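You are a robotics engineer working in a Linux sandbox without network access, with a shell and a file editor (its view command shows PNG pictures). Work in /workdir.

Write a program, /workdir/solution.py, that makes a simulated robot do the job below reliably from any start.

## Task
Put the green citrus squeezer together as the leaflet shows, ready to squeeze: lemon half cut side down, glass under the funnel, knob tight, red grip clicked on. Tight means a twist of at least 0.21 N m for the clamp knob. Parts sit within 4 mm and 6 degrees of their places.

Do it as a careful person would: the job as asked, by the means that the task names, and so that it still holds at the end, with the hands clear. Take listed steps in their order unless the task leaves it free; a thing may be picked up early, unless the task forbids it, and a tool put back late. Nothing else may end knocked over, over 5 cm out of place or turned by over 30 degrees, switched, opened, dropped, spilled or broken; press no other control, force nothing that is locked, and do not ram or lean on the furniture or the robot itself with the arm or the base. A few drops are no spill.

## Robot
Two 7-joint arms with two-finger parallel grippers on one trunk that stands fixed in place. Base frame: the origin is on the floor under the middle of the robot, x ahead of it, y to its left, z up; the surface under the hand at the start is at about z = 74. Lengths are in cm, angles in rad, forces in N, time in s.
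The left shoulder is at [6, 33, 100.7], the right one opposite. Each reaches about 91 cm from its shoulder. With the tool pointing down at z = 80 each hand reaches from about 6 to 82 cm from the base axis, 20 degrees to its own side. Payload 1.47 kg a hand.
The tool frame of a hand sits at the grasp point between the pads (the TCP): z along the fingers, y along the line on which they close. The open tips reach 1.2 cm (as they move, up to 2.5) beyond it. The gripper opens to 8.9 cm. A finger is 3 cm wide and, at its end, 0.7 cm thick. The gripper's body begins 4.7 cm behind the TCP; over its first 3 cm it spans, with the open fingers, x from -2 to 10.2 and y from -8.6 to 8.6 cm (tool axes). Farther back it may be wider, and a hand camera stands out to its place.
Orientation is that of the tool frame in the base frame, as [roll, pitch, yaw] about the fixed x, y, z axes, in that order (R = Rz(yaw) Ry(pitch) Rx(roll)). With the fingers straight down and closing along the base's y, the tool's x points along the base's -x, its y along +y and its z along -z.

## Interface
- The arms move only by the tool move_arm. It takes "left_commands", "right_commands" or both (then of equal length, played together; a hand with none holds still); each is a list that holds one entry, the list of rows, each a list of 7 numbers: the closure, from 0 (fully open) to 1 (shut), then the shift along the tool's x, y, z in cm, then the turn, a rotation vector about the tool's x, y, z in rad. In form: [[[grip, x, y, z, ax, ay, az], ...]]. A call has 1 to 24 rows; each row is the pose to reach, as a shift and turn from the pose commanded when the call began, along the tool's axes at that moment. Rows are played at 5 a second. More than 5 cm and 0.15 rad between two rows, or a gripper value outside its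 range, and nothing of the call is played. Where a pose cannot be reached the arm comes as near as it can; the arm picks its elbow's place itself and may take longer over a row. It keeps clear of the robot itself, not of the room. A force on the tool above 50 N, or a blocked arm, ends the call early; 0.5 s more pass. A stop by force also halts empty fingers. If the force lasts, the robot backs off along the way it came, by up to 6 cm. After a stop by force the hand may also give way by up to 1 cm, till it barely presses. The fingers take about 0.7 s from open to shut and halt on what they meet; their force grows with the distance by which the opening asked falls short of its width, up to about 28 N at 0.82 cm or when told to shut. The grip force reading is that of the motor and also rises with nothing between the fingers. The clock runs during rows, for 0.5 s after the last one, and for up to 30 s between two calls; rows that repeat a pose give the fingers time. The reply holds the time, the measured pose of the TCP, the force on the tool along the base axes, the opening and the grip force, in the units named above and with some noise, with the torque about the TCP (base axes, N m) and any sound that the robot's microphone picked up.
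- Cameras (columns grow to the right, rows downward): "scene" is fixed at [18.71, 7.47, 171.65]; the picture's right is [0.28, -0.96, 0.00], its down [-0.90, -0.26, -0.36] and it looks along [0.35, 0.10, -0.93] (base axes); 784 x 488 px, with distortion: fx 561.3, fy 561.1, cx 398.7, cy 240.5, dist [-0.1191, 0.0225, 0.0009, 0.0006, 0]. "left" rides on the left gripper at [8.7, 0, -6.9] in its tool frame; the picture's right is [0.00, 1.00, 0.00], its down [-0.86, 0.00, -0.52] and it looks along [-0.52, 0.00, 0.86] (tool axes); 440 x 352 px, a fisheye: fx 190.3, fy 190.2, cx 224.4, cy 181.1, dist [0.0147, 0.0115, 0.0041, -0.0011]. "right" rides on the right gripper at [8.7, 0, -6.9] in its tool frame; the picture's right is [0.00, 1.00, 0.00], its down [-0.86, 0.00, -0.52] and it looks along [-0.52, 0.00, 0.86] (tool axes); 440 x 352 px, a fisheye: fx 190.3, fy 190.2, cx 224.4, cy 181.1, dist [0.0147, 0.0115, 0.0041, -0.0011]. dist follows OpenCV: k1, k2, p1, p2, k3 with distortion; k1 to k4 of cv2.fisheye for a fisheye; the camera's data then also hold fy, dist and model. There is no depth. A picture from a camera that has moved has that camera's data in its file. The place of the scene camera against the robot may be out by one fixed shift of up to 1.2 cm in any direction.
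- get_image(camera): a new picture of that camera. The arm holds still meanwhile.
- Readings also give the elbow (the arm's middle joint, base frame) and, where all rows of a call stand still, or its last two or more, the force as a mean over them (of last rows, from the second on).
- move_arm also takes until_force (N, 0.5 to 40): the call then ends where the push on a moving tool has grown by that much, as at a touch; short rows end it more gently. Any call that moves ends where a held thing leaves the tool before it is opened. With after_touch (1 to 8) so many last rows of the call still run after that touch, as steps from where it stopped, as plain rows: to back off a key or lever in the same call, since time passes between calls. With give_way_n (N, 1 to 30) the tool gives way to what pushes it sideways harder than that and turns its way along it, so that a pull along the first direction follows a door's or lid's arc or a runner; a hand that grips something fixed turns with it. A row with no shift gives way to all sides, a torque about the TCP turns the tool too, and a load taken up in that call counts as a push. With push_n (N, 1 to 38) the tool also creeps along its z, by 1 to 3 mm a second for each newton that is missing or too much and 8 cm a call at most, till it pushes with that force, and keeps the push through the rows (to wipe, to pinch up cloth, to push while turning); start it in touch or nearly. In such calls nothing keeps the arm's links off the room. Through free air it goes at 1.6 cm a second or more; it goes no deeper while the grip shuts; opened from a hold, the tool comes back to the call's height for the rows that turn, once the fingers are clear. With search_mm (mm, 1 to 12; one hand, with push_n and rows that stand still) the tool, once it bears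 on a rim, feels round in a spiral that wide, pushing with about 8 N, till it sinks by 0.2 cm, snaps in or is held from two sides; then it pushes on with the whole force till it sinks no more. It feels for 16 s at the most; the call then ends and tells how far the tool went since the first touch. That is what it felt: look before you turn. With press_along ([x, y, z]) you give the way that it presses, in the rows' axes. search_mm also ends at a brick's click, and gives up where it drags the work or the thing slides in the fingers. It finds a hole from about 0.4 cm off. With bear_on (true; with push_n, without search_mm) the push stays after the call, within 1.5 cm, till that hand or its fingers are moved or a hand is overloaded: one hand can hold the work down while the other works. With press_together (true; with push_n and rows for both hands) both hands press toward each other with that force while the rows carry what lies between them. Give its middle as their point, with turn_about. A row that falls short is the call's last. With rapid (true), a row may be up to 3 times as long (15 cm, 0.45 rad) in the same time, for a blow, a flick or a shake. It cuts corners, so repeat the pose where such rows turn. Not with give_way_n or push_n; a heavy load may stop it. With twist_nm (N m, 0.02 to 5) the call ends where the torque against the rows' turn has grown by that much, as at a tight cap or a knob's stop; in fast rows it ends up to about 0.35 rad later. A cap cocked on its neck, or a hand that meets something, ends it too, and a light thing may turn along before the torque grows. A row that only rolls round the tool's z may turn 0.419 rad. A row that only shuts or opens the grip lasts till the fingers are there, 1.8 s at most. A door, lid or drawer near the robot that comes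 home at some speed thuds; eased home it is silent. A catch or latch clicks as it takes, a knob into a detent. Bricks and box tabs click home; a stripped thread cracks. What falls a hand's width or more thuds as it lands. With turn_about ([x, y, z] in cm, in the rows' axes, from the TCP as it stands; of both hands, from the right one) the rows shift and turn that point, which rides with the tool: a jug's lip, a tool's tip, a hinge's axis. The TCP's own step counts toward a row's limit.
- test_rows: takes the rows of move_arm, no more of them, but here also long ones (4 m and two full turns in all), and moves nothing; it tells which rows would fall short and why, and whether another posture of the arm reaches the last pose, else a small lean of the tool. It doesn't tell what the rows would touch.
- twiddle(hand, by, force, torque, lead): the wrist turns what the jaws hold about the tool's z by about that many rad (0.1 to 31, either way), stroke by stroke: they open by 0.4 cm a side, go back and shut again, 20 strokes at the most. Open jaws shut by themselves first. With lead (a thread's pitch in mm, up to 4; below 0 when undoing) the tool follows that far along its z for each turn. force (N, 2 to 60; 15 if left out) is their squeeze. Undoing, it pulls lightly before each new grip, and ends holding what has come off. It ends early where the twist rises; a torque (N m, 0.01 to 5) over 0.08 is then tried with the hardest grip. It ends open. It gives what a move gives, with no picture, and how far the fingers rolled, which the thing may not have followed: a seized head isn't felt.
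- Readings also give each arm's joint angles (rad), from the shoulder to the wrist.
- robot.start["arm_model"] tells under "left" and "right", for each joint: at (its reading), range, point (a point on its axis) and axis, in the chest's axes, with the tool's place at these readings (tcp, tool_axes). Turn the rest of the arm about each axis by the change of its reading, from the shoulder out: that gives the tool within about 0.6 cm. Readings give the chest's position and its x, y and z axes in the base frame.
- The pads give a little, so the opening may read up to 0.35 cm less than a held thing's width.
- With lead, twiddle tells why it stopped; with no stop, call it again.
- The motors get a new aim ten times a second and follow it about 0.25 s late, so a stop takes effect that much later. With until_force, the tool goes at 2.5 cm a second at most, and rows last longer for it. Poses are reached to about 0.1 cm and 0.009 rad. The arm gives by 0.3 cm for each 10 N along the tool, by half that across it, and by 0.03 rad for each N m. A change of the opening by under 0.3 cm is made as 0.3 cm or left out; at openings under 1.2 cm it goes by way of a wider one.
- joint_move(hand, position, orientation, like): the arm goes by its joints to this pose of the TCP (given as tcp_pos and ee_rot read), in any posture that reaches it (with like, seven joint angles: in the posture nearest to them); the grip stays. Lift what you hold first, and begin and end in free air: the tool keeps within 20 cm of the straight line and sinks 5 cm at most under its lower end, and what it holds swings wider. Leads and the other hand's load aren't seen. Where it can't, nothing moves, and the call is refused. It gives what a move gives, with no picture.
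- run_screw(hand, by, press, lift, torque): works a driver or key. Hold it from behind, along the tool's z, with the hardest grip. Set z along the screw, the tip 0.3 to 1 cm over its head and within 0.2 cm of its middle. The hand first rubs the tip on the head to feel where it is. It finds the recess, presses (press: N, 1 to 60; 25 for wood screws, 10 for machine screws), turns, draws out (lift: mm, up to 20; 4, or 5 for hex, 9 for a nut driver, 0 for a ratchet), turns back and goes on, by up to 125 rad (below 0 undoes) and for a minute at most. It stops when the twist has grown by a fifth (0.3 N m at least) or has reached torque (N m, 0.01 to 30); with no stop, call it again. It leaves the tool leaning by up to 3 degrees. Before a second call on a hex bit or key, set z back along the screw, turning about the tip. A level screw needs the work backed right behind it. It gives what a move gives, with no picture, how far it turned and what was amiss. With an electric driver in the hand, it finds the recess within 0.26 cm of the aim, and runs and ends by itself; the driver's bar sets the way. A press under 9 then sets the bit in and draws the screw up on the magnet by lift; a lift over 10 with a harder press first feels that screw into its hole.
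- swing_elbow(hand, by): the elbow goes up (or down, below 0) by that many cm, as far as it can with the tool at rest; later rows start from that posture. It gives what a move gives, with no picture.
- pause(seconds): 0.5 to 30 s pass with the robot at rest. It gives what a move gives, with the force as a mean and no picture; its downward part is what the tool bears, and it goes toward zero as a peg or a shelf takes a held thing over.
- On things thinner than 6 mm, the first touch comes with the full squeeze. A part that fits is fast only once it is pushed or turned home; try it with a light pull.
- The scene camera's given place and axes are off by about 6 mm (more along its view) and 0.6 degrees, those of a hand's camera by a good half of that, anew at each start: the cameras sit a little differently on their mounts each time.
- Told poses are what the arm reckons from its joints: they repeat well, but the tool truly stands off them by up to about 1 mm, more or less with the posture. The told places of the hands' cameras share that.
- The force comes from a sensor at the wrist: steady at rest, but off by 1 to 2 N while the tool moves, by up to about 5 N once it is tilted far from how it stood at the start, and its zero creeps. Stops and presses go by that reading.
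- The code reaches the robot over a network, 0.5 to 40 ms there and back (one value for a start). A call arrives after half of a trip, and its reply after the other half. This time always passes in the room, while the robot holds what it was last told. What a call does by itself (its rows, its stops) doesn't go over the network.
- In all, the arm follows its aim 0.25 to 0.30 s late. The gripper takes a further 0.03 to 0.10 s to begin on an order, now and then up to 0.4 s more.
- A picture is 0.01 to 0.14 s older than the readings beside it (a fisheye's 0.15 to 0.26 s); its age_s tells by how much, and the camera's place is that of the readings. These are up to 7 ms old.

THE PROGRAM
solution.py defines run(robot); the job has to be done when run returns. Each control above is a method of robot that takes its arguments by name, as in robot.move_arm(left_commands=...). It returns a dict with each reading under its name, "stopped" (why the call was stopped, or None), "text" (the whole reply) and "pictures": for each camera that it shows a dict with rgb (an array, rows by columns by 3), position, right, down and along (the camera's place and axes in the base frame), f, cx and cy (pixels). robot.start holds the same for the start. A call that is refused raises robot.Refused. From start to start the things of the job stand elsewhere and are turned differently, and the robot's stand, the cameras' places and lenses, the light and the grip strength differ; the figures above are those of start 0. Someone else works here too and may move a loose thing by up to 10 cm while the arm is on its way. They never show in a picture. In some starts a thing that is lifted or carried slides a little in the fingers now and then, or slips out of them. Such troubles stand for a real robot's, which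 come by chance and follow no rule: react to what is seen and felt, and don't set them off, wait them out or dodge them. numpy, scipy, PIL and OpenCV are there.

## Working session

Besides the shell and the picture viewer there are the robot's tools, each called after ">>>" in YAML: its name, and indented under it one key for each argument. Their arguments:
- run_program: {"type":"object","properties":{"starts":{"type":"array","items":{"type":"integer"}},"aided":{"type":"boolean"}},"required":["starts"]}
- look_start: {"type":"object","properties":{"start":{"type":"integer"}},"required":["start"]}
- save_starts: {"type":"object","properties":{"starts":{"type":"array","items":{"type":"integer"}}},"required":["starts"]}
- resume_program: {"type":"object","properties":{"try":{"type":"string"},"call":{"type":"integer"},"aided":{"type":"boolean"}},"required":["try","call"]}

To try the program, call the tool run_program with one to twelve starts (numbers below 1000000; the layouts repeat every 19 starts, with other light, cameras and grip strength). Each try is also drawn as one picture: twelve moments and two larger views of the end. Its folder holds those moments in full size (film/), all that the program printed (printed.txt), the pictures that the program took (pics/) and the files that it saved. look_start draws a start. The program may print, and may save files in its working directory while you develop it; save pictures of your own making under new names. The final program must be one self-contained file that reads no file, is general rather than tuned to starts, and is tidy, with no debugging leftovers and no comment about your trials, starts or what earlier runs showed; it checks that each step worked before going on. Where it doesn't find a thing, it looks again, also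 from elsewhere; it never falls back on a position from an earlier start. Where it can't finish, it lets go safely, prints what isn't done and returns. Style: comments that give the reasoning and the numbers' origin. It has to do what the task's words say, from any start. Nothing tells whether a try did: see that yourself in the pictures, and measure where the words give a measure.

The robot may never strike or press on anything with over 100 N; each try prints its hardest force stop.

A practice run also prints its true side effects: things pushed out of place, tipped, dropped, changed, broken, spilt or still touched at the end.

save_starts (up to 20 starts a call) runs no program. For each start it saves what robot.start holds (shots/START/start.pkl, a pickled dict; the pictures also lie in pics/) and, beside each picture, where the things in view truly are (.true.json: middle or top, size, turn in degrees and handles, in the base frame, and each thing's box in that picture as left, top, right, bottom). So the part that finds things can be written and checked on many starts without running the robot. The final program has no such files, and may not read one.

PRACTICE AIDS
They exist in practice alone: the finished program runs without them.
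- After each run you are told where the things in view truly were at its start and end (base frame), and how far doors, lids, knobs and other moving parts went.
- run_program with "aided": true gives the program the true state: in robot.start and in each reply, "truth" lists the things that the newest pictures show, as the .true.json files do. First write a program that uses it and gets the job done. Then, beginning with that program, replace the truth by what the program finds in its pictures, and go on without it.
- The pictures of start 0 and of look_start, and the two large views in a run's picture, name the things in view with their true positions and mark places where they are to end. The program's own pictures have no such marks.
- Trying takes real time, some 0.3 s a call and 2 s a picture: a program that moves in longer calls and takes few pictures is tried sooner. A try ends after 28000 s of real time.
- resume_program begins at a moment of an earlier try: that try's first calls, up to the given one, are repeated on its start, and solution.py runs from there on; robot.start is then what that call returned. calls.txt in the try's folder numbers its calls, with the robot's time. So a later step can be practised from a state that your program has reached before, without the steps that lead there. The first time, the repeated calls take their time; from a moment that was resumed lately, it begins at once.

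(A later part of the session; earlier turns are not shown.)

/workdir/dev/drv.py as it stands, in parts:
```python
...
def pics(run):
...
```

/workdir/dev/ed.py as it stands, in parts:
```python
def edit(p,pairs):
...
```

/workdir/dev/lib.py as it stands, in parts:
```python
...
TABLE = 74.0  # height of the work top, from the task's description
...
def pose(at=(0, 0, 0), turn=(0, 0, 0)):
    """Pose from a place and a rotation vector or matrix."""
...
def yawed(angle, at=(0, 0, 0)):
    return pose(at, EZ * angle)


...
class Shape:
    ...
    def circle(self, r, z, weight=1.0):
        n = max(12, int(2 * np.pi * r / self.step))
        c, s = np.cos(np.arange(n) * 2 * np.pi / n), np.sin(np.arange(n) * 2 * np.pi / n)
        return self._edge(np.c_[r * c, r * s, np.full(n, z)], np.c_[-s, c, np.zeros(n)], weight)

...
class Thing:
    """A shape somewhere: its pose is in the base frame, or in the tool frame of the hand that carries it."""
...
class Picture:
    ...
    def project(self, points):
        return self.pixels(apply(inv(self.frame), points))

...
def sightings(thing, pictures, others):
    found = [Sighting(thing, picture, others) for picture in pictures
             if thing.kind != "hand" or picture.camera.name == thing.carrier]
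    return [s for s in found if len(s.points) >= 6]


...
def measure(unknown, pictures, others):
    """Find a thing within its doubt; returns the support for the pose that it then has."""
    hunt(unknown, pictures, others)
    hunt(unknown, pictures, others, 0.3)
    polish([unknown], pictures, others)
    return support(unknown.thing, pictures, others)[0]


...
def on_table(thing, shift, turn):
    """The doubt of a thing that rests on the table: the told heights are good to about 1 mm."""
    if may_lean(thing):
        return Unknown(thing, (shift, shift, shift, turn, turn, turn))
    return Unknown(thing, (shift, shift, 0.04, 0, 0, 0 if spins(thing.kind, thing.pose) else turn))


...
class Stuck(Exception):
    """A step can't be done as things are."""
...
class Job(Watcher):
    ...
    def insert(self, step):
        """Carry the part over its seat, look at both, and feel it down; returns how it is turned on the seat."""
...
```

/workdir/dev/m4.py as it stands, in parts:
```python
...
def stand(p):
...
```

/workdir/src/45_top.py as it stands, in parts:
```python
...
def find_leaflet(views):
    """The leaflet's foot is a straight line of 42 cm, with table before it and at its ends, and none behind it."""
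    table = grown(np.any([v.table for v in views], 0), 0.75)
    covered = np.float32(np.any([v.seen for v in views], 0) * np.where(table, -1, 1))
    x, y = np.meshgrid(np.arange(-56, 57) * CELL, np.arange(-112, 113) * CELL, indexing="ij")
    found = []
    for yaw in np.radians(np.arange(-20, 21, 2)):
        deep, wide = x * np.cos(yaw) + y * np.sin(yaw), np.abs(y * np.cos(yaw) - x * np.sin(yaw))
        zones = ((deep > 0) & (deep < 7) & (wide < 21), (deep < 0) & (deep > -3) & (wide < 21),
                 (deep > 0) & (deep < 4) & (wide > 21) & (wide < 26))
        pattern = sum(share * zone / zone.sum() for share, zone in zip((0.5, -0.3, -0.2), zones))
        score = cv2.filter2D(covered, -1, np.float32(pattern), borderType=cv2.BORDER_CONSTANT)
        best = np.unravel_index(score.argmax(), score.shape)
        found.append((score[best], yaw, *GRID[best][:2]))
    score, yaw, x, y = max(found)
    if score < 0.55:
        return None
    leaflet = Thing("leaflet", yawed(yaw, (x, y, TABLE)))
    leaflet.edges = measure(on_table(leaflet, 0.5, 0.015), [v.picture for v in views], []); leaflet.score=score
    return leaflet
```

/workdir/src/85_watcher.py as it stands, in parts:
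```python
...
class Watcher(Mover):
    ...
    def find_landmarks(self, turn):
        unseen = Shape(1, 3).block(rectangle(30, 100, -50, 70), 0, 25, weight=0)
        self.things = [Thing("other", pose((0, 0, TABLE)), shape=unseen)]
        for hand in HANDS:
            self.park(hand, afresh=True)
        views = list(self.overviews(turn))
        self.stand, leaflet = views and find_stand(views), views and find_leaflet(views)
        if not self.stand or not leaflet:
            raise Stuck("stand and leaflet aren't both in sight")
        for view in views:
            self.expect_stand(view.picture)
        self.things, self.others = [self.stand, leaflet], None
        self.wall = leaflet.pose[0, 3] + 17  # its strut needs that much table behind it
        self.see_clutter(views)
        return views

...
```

```bash
cd /workdir && cat dev/drv.py dev/l1.py dev/l3.py dev/mkstress.sh dev/res.sh dev/stub.py dev/mk.sh dev/build.py dev/mont.py; ls runs | tail -20
```

```text
from rec import *
import traceback,os
Picture.taken=0
def fmt(x):
    if isinstance(x,np.ndarray) and x.shape==(4,4): return '['+' '.join('%.2f'%v for v in x[:3,3])+' | '+' '.join('%.1f'%v for v in np.degrees(rotvec(x[:3,:3])))+']'
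    if isinstance(x,np.ndarray) and x.ndim: return '['+' '.join('%.2f'%v for v in x.ravel())+']'
    if isinstance(x,(float,np.floating,np.ndarray)): return '%.2f'%x
    return str(x)
class Dev(Job):
    tag=''
    def note(s,*w):
        with open('notes.txt','a') as f: print(f'{s.robot.n:4d} p{Picture.taken:<3d} {s.reply["clock"]:6.0f}',*map(fmt,w),file=f)
        if w[0] in('TROUBLE','SLID'): print(s.robot.n,s.tag,*[fmt(x)[:60] for x in w[1:]])
    def do(s,c,**a):
        r=super().do(c,**a)
        ex={k:v for k,v in r.items() if not k.startswith(('left_','right_','chest')) and k not in('text','pictures','truth','clock','arm_model') and v and 'joints allow' not in k}
        if ex: s.note('     >>',c,str(ex)[:260])
        return r
    def snap(s,n):
        p=super().snap(n); p.number=Picture.taken=Picture.taken+1; e=entry(s,p,s.tag); e['fix']={h:s.cameras[h].fix for h in HANDS}; e['n']=p.number; e['call']=s.robot.n
        with open('pics.pkl','ab') as f: pickle.dump(e,f)
        return p
    def true(s,th):
        at=th.pose if th.carrier is None else s.tool(th.carrier)@th.pose
        m=apply(at,th.shape.ball[0]); c=[t for t in s.robot.truth or [] if NAMES.get(t['name'])==th.kind]
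        if c:
            t=min(c,key=lambda t:np.linalg.norm(np.array(t['centre'])-m)); return f"true-mine {fmt(np.array(t['centre'])-m)} yaw {t['yaw']} tilt {t['tilt']}"
        return ''
    def check_hold(s,part,p):
        try: super().check_hold(part,p)
        finally: s.note('      ',s.true(part))
    def check_part(s,part,p):
        try: super().check_part(part,p)
        finally: s.note('      ',s.true(part))
    def check_seated(s,part,p):
        try: return super().check_seated(part,p)
        finally: s.note('      ',s.true(part),'| stand',s.true(s.stand))
    def reach_for(s,part,ways):
        w=super().reach_for(part,ways); h,g=w.hand,w.grasp; T=s.tool(h); s.note('reach',part.kind,h,GRASPS[part.kind].index(g),len(ways),T[:3,3],'tilt',np.degrees(np.arccos(-T[2,2])),'cost',w.cost); return w
    def save(s,k):
        r=s.robot; s.robot=None; rep=s.reply; s.reply={a:b for a,b in rep.items() if a!='pictures'}; s.n=r.n; s.taken=Picture.taken
        sh=[(t,t.shape) for t in s.things if t.kind in SHAPES]
        for t,_ in sh: t.shape=None
        pickle.dump(s,open(f'state_{k}.pkl','wb')); s.robot=r; s.reply=rep
        for t,x in sh: t.shape=x
        s.note('== state',k,'call',r.n,'cpu',round(time.process_time()))
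def resume(robot,state):
    j=pickle.load(open(state,'rb')); j.robot=Counter(robot,j.n); j.reply=robot.start; Picture.taken=j.taken; j.grasp=None; j.__dict__.setdefault('reseated',[]); j.__dict__.setdefault('unconfirmed',[]); j.__dict__.setdefault('tight',False); j.__dict__.setdefault('vain_searches',0)
    for t in j.things: t.shape=t.shape or SHAPES[t.kind]
    return j
def go(robot,state=None,upto=12):
    j=resume(robot,state) if state else Dev(Counter(robot))
    pickle.dump({k:v for k,v in robot.start.items() if k!='pictures'},open('start.pkl','wb'))
    try:
        if not state:
            j.tag='survey'; j.survey(); j.note('found',*[t.kind for t in j.things]); j.save(0)
        for k in range(len(j.fitted),upto):
            j.tag=f'{k}{STEPS[k][0]}'; j.advance(); j.save(k+1)
        j.withdraw()
        print('DONE' if not j.undone() else j.undone()[:2],j.reply['clock'],'cpu',round(time.process_time()))
    except Stuck as e: print('STUCK',j.tag,j.robot.n,e); j.withdraw()
    except Exception: print('CRASH',j.tag,j.robot.n,traceback.format_exc()[-700:])
def pics(run):
    d=f'/workdir/runs/{run}/'
    class R: start=pickle.load(open(d+'start.pkl','rb'))
    b=Mover(R); P={}
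    with open(d+'pics.pkl','rb') as f:
        while True:
            try: e=pickle.load(f)
            except EOFError: break
            b.reply=e['read']; cam=Camera(e['cam']); cam.fix=e['fix'].get(e['cam'],np.eye(4))
            p=Picture(e['pic'],cam,{h:b.tool(h) for h in HANDS},{h:b.gap(h) for h in HANDS},{h:b.whole_arm(h) for h in HANDS})
            p.tag=e['tag']; p.truth=e['truth']; p.read=e['read']; p.things=[Thing(*t) for t in e['things']]; p.loads=[t for t in p.things if t.carrier]; p.call=e['call']; P[e['n']]=p
    return b,P
class Dropper(Dev):
    drops=()
    def do(s,c,**a):
        if c=='move_arm':
            for h in HANDS:
                rows=a.get(h+'_commands'); p=s.load(h)
                if rows and p and p.kind in s.drops and len(rows[0])>=10 and 'until_force' not in a:
                    s.drops.remove(p.kind); rows=rows[0]; k=int(s.rng.integers(3,min(12,len(rows)-3)))
                    a[h+'_commands']=[[r if i<k else [max(0,1-(s.grasp.width+0.8)/FULL_GAP)]+r[1:] for i,r in enumerate(rows[:k+2])]]
                    r=super().do(c,**a); s.note('DROP',p.kind,k,s.tool(h)[:3,3]); s.reply[h+'_gripper_force']=0; return r
        return super().do(c,**a)
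    def truth_of(s,kind):
        return [(t['centre'],t['yaw'],t['tilt']) for t in s.robot.truth or [] if NAMES.get(t['name'])==kind]
def drop_test(robot,kinds):
    j=Dropper(Counter(robot)); j.drops=list(kinds); j.rng=np.random.default_rng(int(time.time()*1e3)%10000)
    pickle.dump({k:v for k,v in robot.start.items() if k!='pictures'},open('start.pkl','wb'))
    j.tag='survey'; j.survey(); j.note('found',*[t.kind for t in j.things]); j.save(0)
    for n,kind in enumerate(kinds):
        j.tag='drop '+kind
        try:
            part=[t for t in j.loose if t.kind==kind][0]
            host,place=[(h,p) for k,h,p in STEPS if k==kind][0]
            step=Step(part,j.stand,place if host=='stand' else pose((CUP_AXIS,0,11.65)))
            j.fetch(step); h=part.carrier
            cost=j.seat_costs(step,h,[inv(part.pose)],j.grasp.width)[0]
            j.travel(h,[step.tool_at(step.lead+1.5,step.turns[i],inv(part.pose)) for i in np.argsort(cost)[:3]])
            j.set_down(part); print(kind,'not dropped')
        except Slipped:
            at=part.middle; ps=list(j.closer_views([at],30)); tr=j.truth_of(kind)
            j.note('LANDED',kind,at,tr); print(kind,round(at[2]-74),[(t[0][2],t[2]) for t in tr],end='; ')
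            j.things.remove(part); j.see_clutter(ps+list(j.overviews()))
        except Exception as e: print(kind,'ERR',repr(e)[:60],end='; ')
    j.withdraw()
def again(robot,state,upto=12):
    """survey afresh from a resumed moment"""
    j=resume(robot,state); j.closure=dict.fromkeys(HANDS,0.0); j.rise(); j.fitted=[]
    st=pickle.load(open(os.path.dirname(state)+'/start.pkl','rb')); pickle.dump(st,open('start.pkl','wb'))
    for c in j.cameras.values(): c.fix=np.eye(4)
    try:
        j.tag='survey'; j.survey(); j.note('found',*[t.kind for t in j.things]); j.save(0)
        for k in range(upto):
            j.tag=f'{k}{STEPS[k][0]}'; j.advance(); j.save(k+1)
        j.withdraw(); print('DONE' if not j.undone() else j.undone()[:2],j.reply['clock'],'cpu',round(time.process_time()))
    except Stuck as e: print('STUCK',j.tag,j.robot.n,e); j.withdraw()
    except Exception: print('CRASH',j.tag,j.robot.n,traceback.format_exc()[-700:])
def flip_test(robot,state,kind,upto):
    import lib
    j=resume(robot,state); pickle.dump(pickle.load(open(os.path.dirname(state)+'/start.pkl','rb')),open('start.pkl','wb')); j.tag='flip'
    part=[t for t in j.loose if t.kind==kind][0]
    for lean in (20,35,10,45):
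        costs={h:[0 if g.at[2,2]>-0.55 and g.cost<DETOUR else 1e3 for g in GRASPS[kind]] for h in HANDS}
        j.pick(part,[w for w in j.ways_to_take(part,part.pose,costs) if w.cost<100][:8])
        keep=lib.puttings; flipped=FALLEN[kind][0]; r=LEANS[kind][0]
        lib.puttings=lambda k:[(shifted(turned_about(flipped,s*r*EX,s*np.radians(lean)*EY),h*EZ),flipped) for s in (1,-1) for h in (6,8,10,12,14)]
        h=part.carrier; places=sorted(j.places_to_put(part,None),key=lambda p:p[0])[:6]; j.travel(h,[p[1] for p in places])
        part.pose,part.carrier=j.tool(h)@part.pose,None; j.jaws(h,FULL_GAP); j.stand_still(h); j.line(h,shifted(j.tool(h),6*EZ)); lib.puttings=keep
        j.search([part]); j.note('after flip',part.pose,j.true(part)); j.save(20)
        if 'tilt 180' in j.true(part): break
    for k in range(len(j.fitted),upto):
        j.tag=f'{k}{STEPS[k][0]}'; j.advance(); j.save(k+1)
    j.withdraw(); print('END',j.reply['clock'])
class Fixed:
    def __init__(s,k): s.k=k
    def integers(s,a,b): return s.k
def head_drop(robot,state,k=3,upto=9,kind='head'):
    j=resume(robot,state); j.__class__=Dropper; j.drops=[kind]; j.rng=Fixed(k)
    pickle.dump(pickle.load(open(os.path.dirname(state)+'/start.pkl','rb')),open('start.pkl','wb'))
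    try:
        for k in range(len(j.fitted),upto):
            j.tag=f'{k}{STEPS[k][0]}'; j.advance(); j.save(k+1)
        j.withdraw(); print('END',j.reply['clock'],'cpu',round(time.process_time()))
    except Stuck as e: print('STUCK',j.tag,j.robot.n,e); j.withdraw()
    except Exception: print('CRASH',j.tag,j.robot.n,traceback.format_exc()[-700:])
class Stress(Dev):
    """drops each part once, somewhere on the way to its seat"""
    armed=None; todo=(); depth=0
    def insert(s,step):
        if len(s.fitted) in s.todo: s.armed=step; s.todo.remove(len(s.fitted))
        try: return super().insert(step)
        finally: s.armed=None
    def drive(s,hand,path,room,opening=None,rest=0):
        if s.armed and s.load(hand):
            s.armed=None; p=s.load(hand)
            rows=[T for a,b in zip([s.tool(hand)]+path,path) for T in straight(a,b,2.5,0.12)]
            k=int(len(rows)*s.rng.uniform(*s.span)); k=min(max(k,2),len(rows)-1)
            if k>3: Body.play(s,hand,rows[:k-3])
            here=s.tool(hand); st=[np.r_[T[:3,3],rotvec(T[:3,:3])] for T in (inv(here)@T for T in rows[max(k-3,0):k+1])]
            op=max(0,1-(s.grasp.width+0.8)/FULL_GAP)
            s.do('move_arm',**{hand+'_commands':[[[s.closure[hand] if i<len(st)-2 else op,*map(float,x)] for i,x in enumerate(st)]]})
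            s.note('DROP',p.kind,k,len(rows),apply(inv(s.stand.pose),s.tool(hand)[:3,3])); s.dropped=p.kind
            s.let_go(hand); raise Slipped([p])
        return super().drive(hand,path,room,opening,rest)
    def recover(s,trouble):
        try: return super().recover(trouble)
        finally:
            kind=STEPS[min(len(s.fitted),11)][0]
            for t in s.robot.truth or []:
                if NAMES.get(t['name'])==kind: s.note('   LIES',kind,apply(inv(s.stand.pose),np.array(t['centre'])),t['tilt'])
            if isinstance(trouble,Slipped) and s.robot.n>0: s.save('drop%d'%len(s.fitted))
    def note(s,*w):
        with open('notes.txt','a') as f: print(f'{s.robot.n:4d} p{Picture.taken:<3d} {s.reply["clock"]:6.0f}',*map(fmt,w),file=f)
def stress(robot,state=None,todo=range(12),span=(0.3,1.0),upto=12):
    j=resume(robot,state) if state else Stress(Counter(robot)); j.__class__=Stress
    j.todo=list(todo); j.span=span; j.rng=np.random.default_rng(int(time.time()*1e3)%10000); log=[]
    pickle.dump(pickle.load(open(os.path.dirname(state)+'/start.pkl','rb')) if state else {k:v for k,v in robot.start.items() if k!='pictures'},open('start.pkl','wb'))
    try:
        if not state: j.tag='survey'; j.survey(); j.save(0)
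        for k in range(len(j.fitted),upto):
            j.tag=f'{k}{STEPS[k][0]}'; n=j.robot.n; j.advance(); j.save(k+1); log.append(f'{STEPS[k][0]}:{j.robot.n-n}')
        j.withdraw(); print('DONE' if not j.undone() else j.undone()[:2],*log)
    except Stuck as e: j.save('stuck'); print('STUCK',j.tag,j.robot.n,e,*log); j.withdraw()
    except Exception: print('CRASH',j.tag,j.robot.n,traceback.format_exc()[-700:])
import sys; sys.path.insert(0,'/workdir/dev')
from drv import *
def load(run,k):
    j=pickle.load(open(f'/workdir/runs/{run}/state_{k}.pkl','rb'))
    for t in j.things: t.shape=t.shape or SHAPES[t.kind]
    j.note=lambda *a:None
    return j
if __name__=='__main__':
    j=load('079_start143',0); step=j.next_step()
    print([(t.kind,t.middle.round(1).tolist()) for t in j.known], j.wall)
    sk=j.others.shape.skin; print(len(sk)); near=sk[np.linalg.norm(sk[:,:2]-j.stand.middle[:2],axis=1)<25]; print(len(near), near.min(0) if len(near) else '', near.max(0) if len(near) else '')
    c=j.seatable(step); print({h:c[h].round(1) for h in HANDS})
    print([(w.hand,GRASPS['dish'].index(w.grasp),round(w.cost,1)) for w in j.ways_to_take(step.part,step.part.pose,c)][:8])
import sys,glob; sys.path.insert(0,'/workdir/dev')
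from drv import *
def first(run,n=4):
    d=f'/workdir/runs/{run}/'
    class R: start=pickle.load(open(d+'start.pkl','rb'))
    b=Mover(R); out=[]
    with open(d+'pics.pkl','rb') as f:
        for _ in range(n):
            e=pickle.load(f)
            if e['tag']!='survey' or e['n']>4: return None
            b.reply=e['read']; p=Picture(e['pic'],Camera(e['cam']),{h:b.tool(h) for h in HANDS},{h:b.gap(h) for h in HANDS},{h:b.whole_arm(h) for h in HANDS}); p.loads=[]; p.truth=e['truth']; out.append(p)
    return out
if __name__=='__main__':
  for d in sorted(glob.glob('/workdir/runs/0[3-7]*')):
    r=d.split('/')[-1]
    try: ps=first(r)
    except Exception: ps=None
    if not ps: continue
    l=find_leaflet([TopView(p) for p in ps]); st=[t['centre'] for p in ps for t in p.truth or [] if 'stand' in t['name'] and 'squeezer' in t['name']]
    print(r.split('start')[1],'None' if l is None else '%.0f,%.0f %.2f/%.2f'%(l.pose[0,3],l.pose[1,3],l.score,l.edges),('d%.0f'%(l.pose[0,3]-st[0][0])) if st and l else '',end=' | ',flush=True)
#!/bin/bash
cd /workdir; dev/mk.sh
cat > solution.py <<EOT
import os
os.environ['OMP_NUM_THREADS']=os.environ['OPENBLAS_NUM_THREADS']='1'
import sys; sys.path.insert(0,'/workdir/dev')
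from drv import *
def run(robot): stress(robot,$1)
EOT
#!/bin/bash
# res.sh RUN k upto : solution.py resumes from that state
cd /workdir; dev/mk.sh
cat > solution.py <<EOT
import os
os.environ['OMP_NUM_THREADS']=os.environ['OPENBLAS_NUM_THREADS']='1'
import sys; sys.path.insert(0,'/workdir/dev')
from drv import *
def run(robot): go(robot,'/workdir/runs/$1/state_$2.pkl',$3)
EOT
grep "== state $2 " runs/$1/notes.txt
import os
os.environ['OMP_NUM_THREADS']=os.environ['OPENBLAS_NUM_THREADS']='1'
import sys; sys.path.insert(0,'/workdir/dev')
from drv import *
def run(robot): go(robot)
#!/bin/bash
cd /workdir; cat src/*.py > dev/lib.py
"""src -> self-contained solution (notes stripped)"""
import re,glob,sys,ast
s=''.join(open(f).read() for f in sorted(glob.glob('/workdir/src/*.py')))
s=s.replace("    def note(self, *what):\n        pass\n\n","")
out=[l for l in s.split('\n') if not l.strip().startswith('self.note(')]
s='\n'.join(out)
ast.parse(s)
assert 'note(' not in s and 'self.true' not in s
open(sys.argv[1] if len(sys.argv)>1 else '/workdir/solution.py','w').write(s)
print(len(out),'lines', max(map(len,out)))
import sys,glob
from PIL import Image,ImageDraw
run=sys.argv[1]; ns=sys.argv[2].split(','); cols=int(sys.argv[3]) if len(sys.argv)>3 else 3
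W=Image.new('RGB',(440*cols,352*((len(ns)+cols-1)//cols)))
for i,n in enumerate(ns):
    f=glob.glob(f'/workdir/runs/{run}/pics/{int(n):03d}_*.png')[0]; im=Image.open(f).convert('RGB'); ImageDraw.Draw(im).text((4,4),f.split('/')[-1],fill='yellow'); W.paste(im,(440*(i%cols),352*(i//cols)))
W.save('/workdir/dev/mont.png')
070_start120
071_start120
072_start120
073_start120
074_start120
075_start122
076_start123
077_start123
078_start136
078_start137
078_start138
078_start139
078_start140
078_start141
079_start142
079_start143
079_start144
079_start145
079_start146
079_start147
```

```bash
cd /workdir && python3 - <<'E'
import sys; sys.path.insert(0,'dev')
from ed import edit
edit('src/45_top.py',[("""    if score < 0.55:
        return None
    leaflet = Thing("leaflet", yawed(yaw, (x, y, TABLE)))
    leaflet.edges = measure(on_table(leaflet, 0.5, 0.015), [v.picture for v in views], []); leaflet.score=score
    return leaflet""","""    leaflet = Thing("leaflet", yawed(yaw, (x, y, TABLE)))
    edges = measure(on_table(leaflet, 0.5, 0.015), [v.picture for v in views], [])
    return leaflet if score > 0.62 and edges > 0.18 else None""")])
edit('src/85_watcher.py',[("""        if not self.stand or not leaflet:
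            raise Stuck("stand and leaflet aren't both in sight")""","""        if not self.stand or not leaflet or leaflet.pose[0, 3] < self.stand.pose[0, 3]:
            raise Stuck("the stand isn't in sight with the leaflet behind it")""")])
E
dev/mk.sh; cat dev/k6.py dev/k8.py; cat src/20_shape.py
```

```text
import sys; sys.path.insert(0,'/workdir/dev')
from drv import *
import lib
R_=rests('head')
for run,sets in (('070_start120',[(71,72)]),('071_start120',[(71,72)]),('072_start120',[(71,72),(74,75),(98,99),(101,102),(104,105)])):
    b,P=pics(run)
    for ns in sets:
        ps=[P[n] for n in ns]; known=[t for t in ps[-1].things if t.kind not in('head','other')]
        tr=[t for t in ps[-1].truth if 'head' in t['name']][0]
        views=[TopView(p) for p in ps]
        sp=spots(views,known); spot=min(sp,key=lambda s:np.linalg.norm((s.middle-tr['centre'])[:2]))
        out=[]
        t0=time.process_time()
        for k,r in enumerate(R_):
            sc,th=fit('head',r,spot,views,known)
            if th is None: continue
            e0=support(th,ps,known)[0]
            for s in (1,0.5): e=measure(Unknown(th,s*np.array((0.4,0.4,0.4,0.13,0.13,0.1))),ps,known)
            out.append((e*likeness('head',th.pose,views,0.25)[0],k,sc,e0,e,th))
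        out.sort(key=lambda o:-o[0])
        print(run,ns,'truth',tr['centre'],tr['tilt'],'cpu',round(time.process_time()-t0))
        for s,k,sc,e0,e,th in out[:3]: print('   ',k,'%.2f -> %.2f  edges %.2f -> %.2f'%(sc,s,e0,e),fmt(np.array(tr['centre'])-th.middle),'up',fmt(th.pose[2,:3]),'low %.2f'%(apply(th.pose,th.shape.skin)[:,2].min()-TABLE))
import sys; sys.path.insert(0,'/workdir/dev')
from drv import *
for run,ns in (('074_start120',(73,76)),('070_start120',(73,76,79,82)),('072_start120',(73,97,103))):
    b,P=pics(run)
    for n in ns:
        p=P[n]; h=[t for t in p.things if t.kind=='head'][0]; tr=[t for t in p.truth if 'head' in t['name']][0]
        d0=np.array(tr['centre'])-h.middle
        s=measure(on_table(h,0.3,0.05),[p],p.things)
        print(run,n,'%.2f'%s,fmt(d0),'->',fmt(np.array(tr['centre'])-h.middle),'up',fmt(h.pose[2,:3]),tr['tilt'])


# ---------------------------------------------------------------- shapes
# A shape is a set of outlines that show as edges in a picture, convex solids
# that tell which of them are hidden from a given eye, and points on its skin
# that the arm has to keep clear of.

EDGE_STEP = 0.22  # about four pixels in a close-up
SKIN_STEP = 0.45  # finer than a fingertip is thick


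def frustum_planes(r0, z0, r1, z1, sides=24):
    a = np.arange(sides) * 2 * np.pi / sides
    slope = (r1 - r0) / (z1 - z0)
    return np.c_[np.cos(a), np.sin(a), np.full(sides, -slope), np.full(sides, r0 - slope * z0)] / np.hypot(1, slope)


def prism_planes(outline):
    p = np.asarray(outline, float)
    d = unit(np.roll(p, -1, 0) - p)
    n = np.c_[d[:, 1], -d[:, 0]]
    return np.c_[n, np.zeros(len(p)), (n * p).sum(1)]


def capped(planes, z0, z1):
    return np.vstack([planes, [0, 0, -1, -z0], [0, 0, 1, z1]])


def rectangle(x0, x1, y0, y1):
    return [(x0, y0), (x1, y0), (x1, y1), (x0, y1)]


def square(half):
    return rectangle(-half, half, -half, half)


def polygon(radius, corners, phase=0.0):
    return [tuple(radius * heading(phase + k * 2 * np.pi / corners)[:2]) for k in range(corners)]


def ray_span(planes, points, rays, shrink):
    """Where each ray (0 at its point, 1 at the eye) enters and leaves a convex solid."""
    planes = np.float32(planes)
    room = planes[:, 3:] - np.float32(shrink) - planes[:, :3] @ np.float32(points.T)
    rate = planes[:, :3] @ np.float32(rays.T) + np.float32(1e-12)
    t = room / rate
    return np.where(rate < 0, t, -9).max(0), np.where(rate > 0, t, 9).min(0)


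class Shape:
    def __init__(self, step=EDGE_STEP, skin_step=SKIN_STEP):
        self.step, self.skin_step = step, skin_step
        self.points, self.tangents, self.weights = np.zeros((0, 3)), np.zeros((0, 3)), np.zeros(0)
        self.smooth, self.solids, self.skin = [], [], np.zeros((0, 3))
        self.frame = np.eye(4)

    def at(self, frame):
        """What is added from here on is given in this frame."""
        self.frame = frame
        return self

    def _edge(self, points, tangents, weight):
        self.points = np.vstack([self.points, apply(self.frame, points)])
        self.tangents = np.vstack([self.tangents, unit(tangents) @ self.frame[:3, :3].T])
        self.weights = np.r_[self.weights, np.full(len(points), weight)]
        return self

    def circle(self, r, z, weight=1.0):
        n = max(12, int(2 * np.pi * r / self.step))
        c, s = np.cos(np.arange(n) * 2 * np.pi / n), np.sin(np.arange(n) * 2 * np.pi / n)
        return self._edge(np.c_[r * c, r * s, np.full(n, z)], np.c_[-s, c, np.zeros(n)], weight)

    def line(self, a, b, weight=1.0, trim=0.0):
        a, b = np.array(a, float), np.array(b, float)
        a, b = a + trim * unit(b - a), b - trim * unit(b - a)
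        n = max(1, int(np.linalg.norm(b - a) / self.step))
        return self._edge(a + (b - a) * (np.arange(n)[:, None] + 0.5) / n, np.tile(b - a, (n, 1)), weight)

    def loop(self, outline, z, weight=1.0, trim=0.0):
        for a, b in zip(outline, list(outline[1:]) + [outline[0]]):
            self.line((*a, z), (*b, z), weight, trim)
        return self

    def solid(self, planes, bore=None):
        def placed(p):
            n = p[:, :3] @ self.frame[:3, :3].T
            return np.c_[n, p[:, 3] + n @ self.frame[:3, 3]]
        self.solids.append((placed(planes), None if bore is None else placed(bore)))
        return self

    def _spaced(self, a, b):
        return np.linspace(a, b, 2 + int(np.linalg.norm(np.subtract(b, a)) / self.skin_step))

    def lathe(self, profile, bore=None, weight=1.0, opaque=True):
        """A convex body of revolution from (radius, z) pairs, rising; it shows its silhouette."""
        rows, planes, rings = [], [], [(profile[-1][0] / 2, profile[-1][1])] if bore is None else []
        for (r0, z0), (r1, z1) in zip(profile, profile[1:]):
            length = np.hypot(r1 - r0, z1 - z0)
            n = max(1, int(length / self.step))
            for f in (np.arange(n) + 0.5) / n:
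                rows.append((r0 + f * (r1 - r0), z0 + f * (z1 - z0), (z1 - z0) / length, (r0 - r1) / length))
            planes.append(frustum_planes(r0, z0, r1, z1, 24 if max(r0, r1) > 1.3 else 12))
            rings.extend(self._spaced((r0, z0), (r1, z1)))
        for r, z in rings:
            a = self._spaced(0, 2 * np.pi * r)[1:] / r
            self.skin = np.vstack([self.skin, apply(self.frame, np.c_[r * np.cos(a), r * np.sin(a), 0 * a + z])])
        if weight:
            self.smooth.append((self.frame, np.array(rows), weight))
        return self.solid(capped(np.vstack(planes), profile[0][1], profile[-1][1]), bore) if opaque else self

    def block(self, outline, z0, z1, bore=None, weight=1.0, trim=0.3, inset=0.0):
        """A prism; its upright edges are drawn in by inset where they are rounded."""
        corners = np.array(outline, float)
        if weight:
            self.loop(outline, z1, weight, trim).loop(outline, z0, weight / 2, trim)
            for p in corners - inset * np.sign(corners - corners.mean(0)):
                self.line((*p, z0), (*p, z1), weight / 2, trim)
        sides = prism_planes(outline)
        wall = np.vstack([self._spaced(a, b)[1:] for a, b in zip(corners, np.roll(corners, -1, 0))])
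        (x0, y0), (x1, y1) = corners.min(0), corners.max(0)
        top = np.array([(x, y, z1) for x in self._spaced(x0, x1) for y in self._spaced(y0, y1)])
        skin = [top[(top @ sides[:, :3].T < sides[:, 3]).all(1)]]
        skin += [np.c_[wall, np.full(len(wall), z)] for z in self._spaced(z0, z1)]
        self.skin = np.vstack([self.skin, apply(self.frame, np.vstack(skin))])
        return self.solid(capped(sides, z0, z1), bore)

    def covered_by(self, parts):
        """A copy whose edges are also hidden by other shapes, given with their poses in this one's frame."""
        copy = Shape(self.step)
        copy.points, copy.tangents, copy.weights, copy.smooth = self.points, self.tangents, self.weights, self.smooth
        for shape, at in [(self, np.eye(4))] + parts:
            copy.at(at).skin = np.vstack([copy.skin, apply(at, shape.skin)])
            for planes, bore in shape.solids:
                copy.solid(planes, bore)
        return copy

    @cached_property
    def ball(self):
        """Middle and radius of a ball that holds the shape."""
        points = np.vstack([self.skin, self.points])
        middle = (points.min(0) + points.max(0)) / 2
        return middle, np.linalg.norm(points - middle, axis=1).max()

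    @cached_property
    def beads(self):
        """A few skin points, about 1.2 cm apart, that stand for the shape while it is carried."""
        return self.skin[np.unique(np.round(self.skin / 1.2), axis=0, return_index=True)[1]]

    def hides(self, points, eye, shrink=0.04):
        """Which points the solids hide; a shrink below 0 makes the solids fatter."""
        middle, radius = self.ball
        rays = eye - points
        t = np.clip(((middle - points) * rays).sum(1) / (rays * rays).sum(1), 0, 1)
        near = np.flatnonzero(np.linalg.norm(points + t[:, None] * rays - middle, axis=1) < radius + 0.5)
        hidden = np.zeros(len(points), bool)
        for planes, bore in self.solids if len(near) else ():
            t0, t1 = ray_span(planes, points[near], rays[near], shrink)
            t0, t1 = np.maximum(t0, 0), np.minimum(t1, 1)
            hit = t0 < t1
            if bore is not None:
                b0, b1 = ray_span(bore, points[near], rays[near], -shrink)
                hit &= ~((b0 <= t0) & (b1 >= t1))
            hidden[near[hit]] = True
        return hidden

    def outline(self, eye):
        """Points, tangents and weights of the edges that an eye (in the shape's frame) sees."""
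        P, T, W = [self.points], [self.tangents], [self.weights]
        for frame, rows, weight in self.smooth:
            e = apply(inv(frame), eye)
            r, z, nr, nz = rows.T
            cos = (r * nr + (z - e[2]) * nz) / (np.hypot(e[0], e[1]) * nr + 1e-9)
            ok = np.abs(cos) < 0.995
            for sign in (-1, 1):
                a = np.arctan2(e[1], e[0]) + sign * np.arccos(np.clip(cos, -1, 1))
                p = np.c_[r * np.cos(a), r * np.sin(a), z]
                t = unit(np.cross(np.c_[nr * np.cos(a), nr * np.sin(a), nz], p - e))
                P.append(apply(frame, p))
                T.append(t @ frame[:3, :3].T)
                W.append(weight * ok)
        P, T, W = np.vstack(P), np.vstack(T), np.concatenate(W)
        keep = (W > 0) & ~self.hides(P, eye)
        return P[keep], T[keep], W[keep]
```

```bash
cd /workdir && for s in 142 144 145 146 147; do echo == $s; grep -E "DROP|LIES|TROUBLE|== state (drop|stuck)" runs/079_start$s/notes.txt | cut -c1-150 | tail -12; done
```

```text
== 142
 296 p73     744 TROUBLE the bracket not where expected None ['thud']
 382 p105   1035    LIES bracket [13.11 -4.16 1.93] 12
 387 p107   1048 TROUBLE the bracket not where expected None ['thud']
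 473 p139   1336    LIES bracket [13.11 -4.16 1.93] 12
 529 p159   1528 TROUBLE the bracket not where expected None ['thud']
 555 p167   1603    LIES bracket [13.11 -4.16 1.93] 12
 555 p167   1603 TROUBLE the bracket and the funnel not where expected None ['thud']
 577 p175   1662    LIES bracket [13.11 -4.16 1.93] 12
 577 p175   1662 TROUBLE the bracket not where expected None ['thud']
 597 p183   1707    LIES bracket [13.11 -4.16 1.93] 12
 597 p183   1707 TROUBLE the bracket not where expected None ['thud']
 597 p183   1707 == state stuck call 597 cpu 327
== 144
 137 p42     384 TROUBLE the dish not where expected None []
 201 p66     573    LIES dish [7.33 -2.00 2.41] 0
 266 p85     798 TROUBLE the dish not where expected None []
 317 p103    929    LIES dish [7.33 -2.00 2.41] 0
 325 p104    956 TROUBLE the dish not where expected None []
 375 p124   1078    LIES dish [7.33 -2.00 2.41] 0
 389 p125   1117 TROUBLE the dish not where expected None []
 434 p143   1230    LIES dish [7.33 -2.00 2.41] 0
 448 p144   1269 TROUBLE the dish not where expected None []
 492 p162   1380    LIES dish [7.33 -2.00 2.41] 0
 500 p163   1410 TROUBLE the dish not where expected None []
 500 p163   1410 == state stuck call 500 cpu 228
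== 145
 379 p95     984 TROUBLE the funnel not where expected None ['thud']
 441 p121   1285    LIES funnel [-7.73 38.35 2.42] 53
 441 p121   1285 TROUBLE the funnel not where expected None ['thud']
 495 p141   1451    LIES funnel [-7.73 38.35 2.42] 53
 498 p142   1460 TROUBLE the funnel not where expected None ['thud']
 574 p170   1805    LIES funnel [-7.73 38.35 2.42] 53
 645 p196   2147 TROUBLE the funnel is nowhere to be seen None ['thud']
 645 p196   2147    LIES funnel [-7.73 38.35 2.42] 53
 742 p228   2595 TROUBLE the funnel is nowhere to be seen None ['thud']
 742 p228   2595    LIES funnel [-7.73 38.35 2.42] 53
 817 p258   2926 TROUBLE the funnel is nowhere to be seen None ['thud']
 817 p258   2926 == state stuck call 817 cpu 1231
== 146
 356 p99     867 TROUBLE the funnel not where expected None []
 377 p107    915    LIES funnel [21.45 15.69 2.46] 53
 377 p107    915 TROUBLE the funnel not where expected None []
 397 p115    961    LIES funnel [21.45 15.69 2.46] 53
 397 p115    961 TROUBLE the funnel not where expected None []
 427 p127   1054    LIES funnel [21.45 15.69 2.46] 53
 431 p128   1069 TROUBLE the funnel not where expected None []
 446 p134   1117    LIES funnel [21.45 15.69 2.46] 53
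 449 p135   1130 TROUBLE the funnel not where expected None []
 461 p137   1174    LIES funnel [21.45 15.69 2.46] 53
 461 p137   1174 TROUBLE the funnel not where expected None []
 461 p137   1174 == state stuck call 461 cpu 147
== 147
 816 p234   2147    LIES sleeve [6.05 0.48 4.92] 0
 816 p234   2147 TROUBLE the sleeve is nowhere to be seen None []
 816 p234   2147    LIES sleeve [-0.04 0.01 7.22] 0
 816 p234   2147    LIES sleeve [6.05 0.48 4.92] 0
 816 p234   2147 TROUBLE the sleeve is nowhere to be seen None []
 816 p234   2147    LIES sleeve [-0.04 0.01 7.22] 0
 816 p234   2147    LIES sleeve [6.05 0.48 4.92] 0
 816 p234   2147 TROUBLE the sleeve is nowhere to be seen None []
 816 p234   2147    LIES sleeve [-0.04 0.01 7.22] 0
 816 p234   2147    LIES sleeve [6.05 0.48 4.92] 0
 816 p234   2147 TROUBLE the sleeve is nowhere to be seen None []
 816 p234   2147 == state stuck call 816 cpu 311
```

```bash
cd /workdir && sed -n '/ 3[3-9][0-9] p/p;/ 4[0-9][0-9] p/p' runs/079_start146/notes.txt | grep -v "near" | cut -c1-170 | tail -42; python3 dev/mont.py 079_start146 98,99,107,115,128,135
```

```text
 336 p91     822    LIES funnel [21.45 15.69 2.46] 53
 336 p91     822 TROUBLE the funnel not where expected None []
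 356 p99     867    LIES funnel [21.45 15.69 2.46] 53
 356 p99     867 TROUBLE the funnel not where expected None []
 377 p107    915    LIES funnel [21.45 15.69 2.46] 53
 377 p107    915 TROUBLE the funnel not where expected None []
 397 p115    961    LIES funnel [21.45 15.69 2.46] 53
 397 p115    961 TROUBLE the funnel not where expected None []
 427 p127   1054    LIES funnel [21.45 15.69 2.46] 53
 430 p127   1069 reach funnel left 29 8 [40.94 72.03 84.63] tilt 25.38 cost 57.05
 431 p128   1069 hover funnel 0.22 [0.06 -0.81 0.08 | -0.7 -0.0 0.6]
 431 p128   1069        true-mine [29.85 -35.43 0.17] yaw -140.0 tilt 53
 431 p128   1069 TROUBLE the funnel not where expected None []
 446 p134   1117    LIES funnel [21.45 15.69 2.46] 53
 448 p134   1130 reach funnel left 40 8 [65.43 33.99 79.81] tilt 60.10 cost 121.55
 449 p135   1130 hover funnel 0.27 [-0.63 -0.47 -0.01 | -0.0 -0.0 0.0]
 449 p135   1130        true-mine [0.37 -0.19 0.30] yaw -140.0 tilt 53
 449 p135   1130 TROUBLE the funnel not where expected None []
 461 p137   1174    LIES funnel [21.45 15.69 2.46] 53
 461 p137   1174 TROUBLE the funnel not where expected None []
 461 p137   1174 == state stuck call 461 cpu 147Traceback (most recent call last):
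  File "/workdir/dev/mont.py", line 6, in <module>
    f=glob.glob(f'/workdir/runs/{run}/pics/{int(n):03d}_*.png')[0]; im=Image.open(f).convert('RGB'); ImageDraw.Draw(im).text((4,4),f.split('/')[-1],fill='yellow'); W.paste(im,(440*(i%cols),352*(i//cols)))
      ~~~~~~~~~~~~~~~~~~~~~~~~~~~~~~~~~~~~~~~~~~~~~~~~~~~~~~~~~^^^
IndexError: list index out of range
```

View /workdir/dev/mont.png

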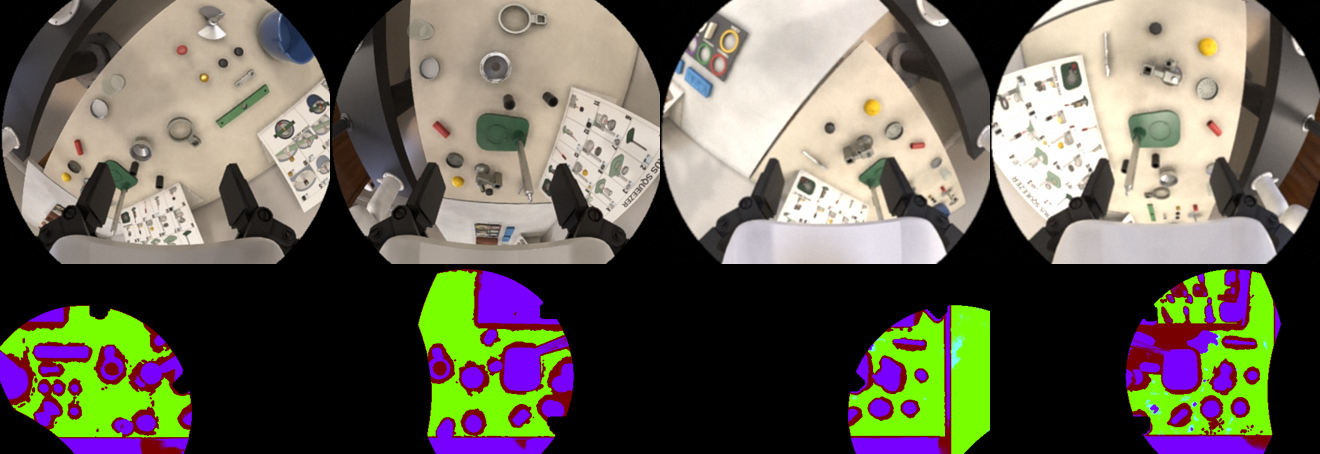

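```bash
cd /workdir && ls runs/079_start146/pics | head -5; ls runs/079_start146/pics | wc -l; cat > dev/ov.py <<'E'
import sys; sys.path.insert(0,'/workdir/dev')
from drv import *
def draw(p,things,col=(255,0,255),z=1):
    im=cv2.resize(np.ascontiguousarray(p.rgb),None,fx=z,fy=z,interpolation=cv2.INTER_CUBIC)
    for t in things:
        if t.kind=='other': continue
        for s in sightings(t,[p],[]):
            for u,v in s.uv[::2]: cv2.circle(im,(int((u+.5)*z),int((v+.5)*z)),0,col,-1)
    return im
def crop(p,things,at,half=70,z=2,label=''):
    im=draw(p,things,z=z); u,v=((p.project(np.array([at]))[0]+.5)*z).astype(int); h=half*z
    im=cv2.copyMakeBorder(im,h,h,h,h,cv2.BORDER_CONSTANT); u=np.clip(u,0,im.shape[1]-2*h); v=np.clip(v,0,im.shape[0]-2*h)
    out=im[v:v+2*h,u:u+2*h].copy(); cv2.putText(out,str(label),(3,12),0,0.45,(255,255,0)); return out
def sheet(ims,cols=4,f='/workdir/dev/mont.png'):
    while len(ims)%cols: ims.append(0*ims[0])
    cv2.imwrite(f,np.vstack([np.hstack(ims[i:i+cols]) for i in range(0,len(ims),cols)])[...,::-1])
def truth(P,n,kind):
    for k in range(n,0,-1):
        c=[t for t in (P[k].truth or []) if NAMES.get(t['name'])==kind] if k in P else []
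        if c: return c
if __name__=='__main__':
    run,kind=sys.argv[1:3]; b,P=pics(run); ims=[]
    for n in map(int,sys.argv[3].split(',')):
        p=P[n]; at=truth(P,n,kind)[0]['centre']
        ims.append(crop(p,[t for t in p.things if t.kind==kind],at,label=n))
    sheet(ims)
E
export OMP_NUM_THREADS=1 OPENBLAS_NUM_THREADS=1; python3 dev/ov.py 079_start146 funnel 92,93,100,101,129,130,135,136
```

```text
000_left.json
000_left.png
000_right.json
000_right.png
000_scene.json
280
```

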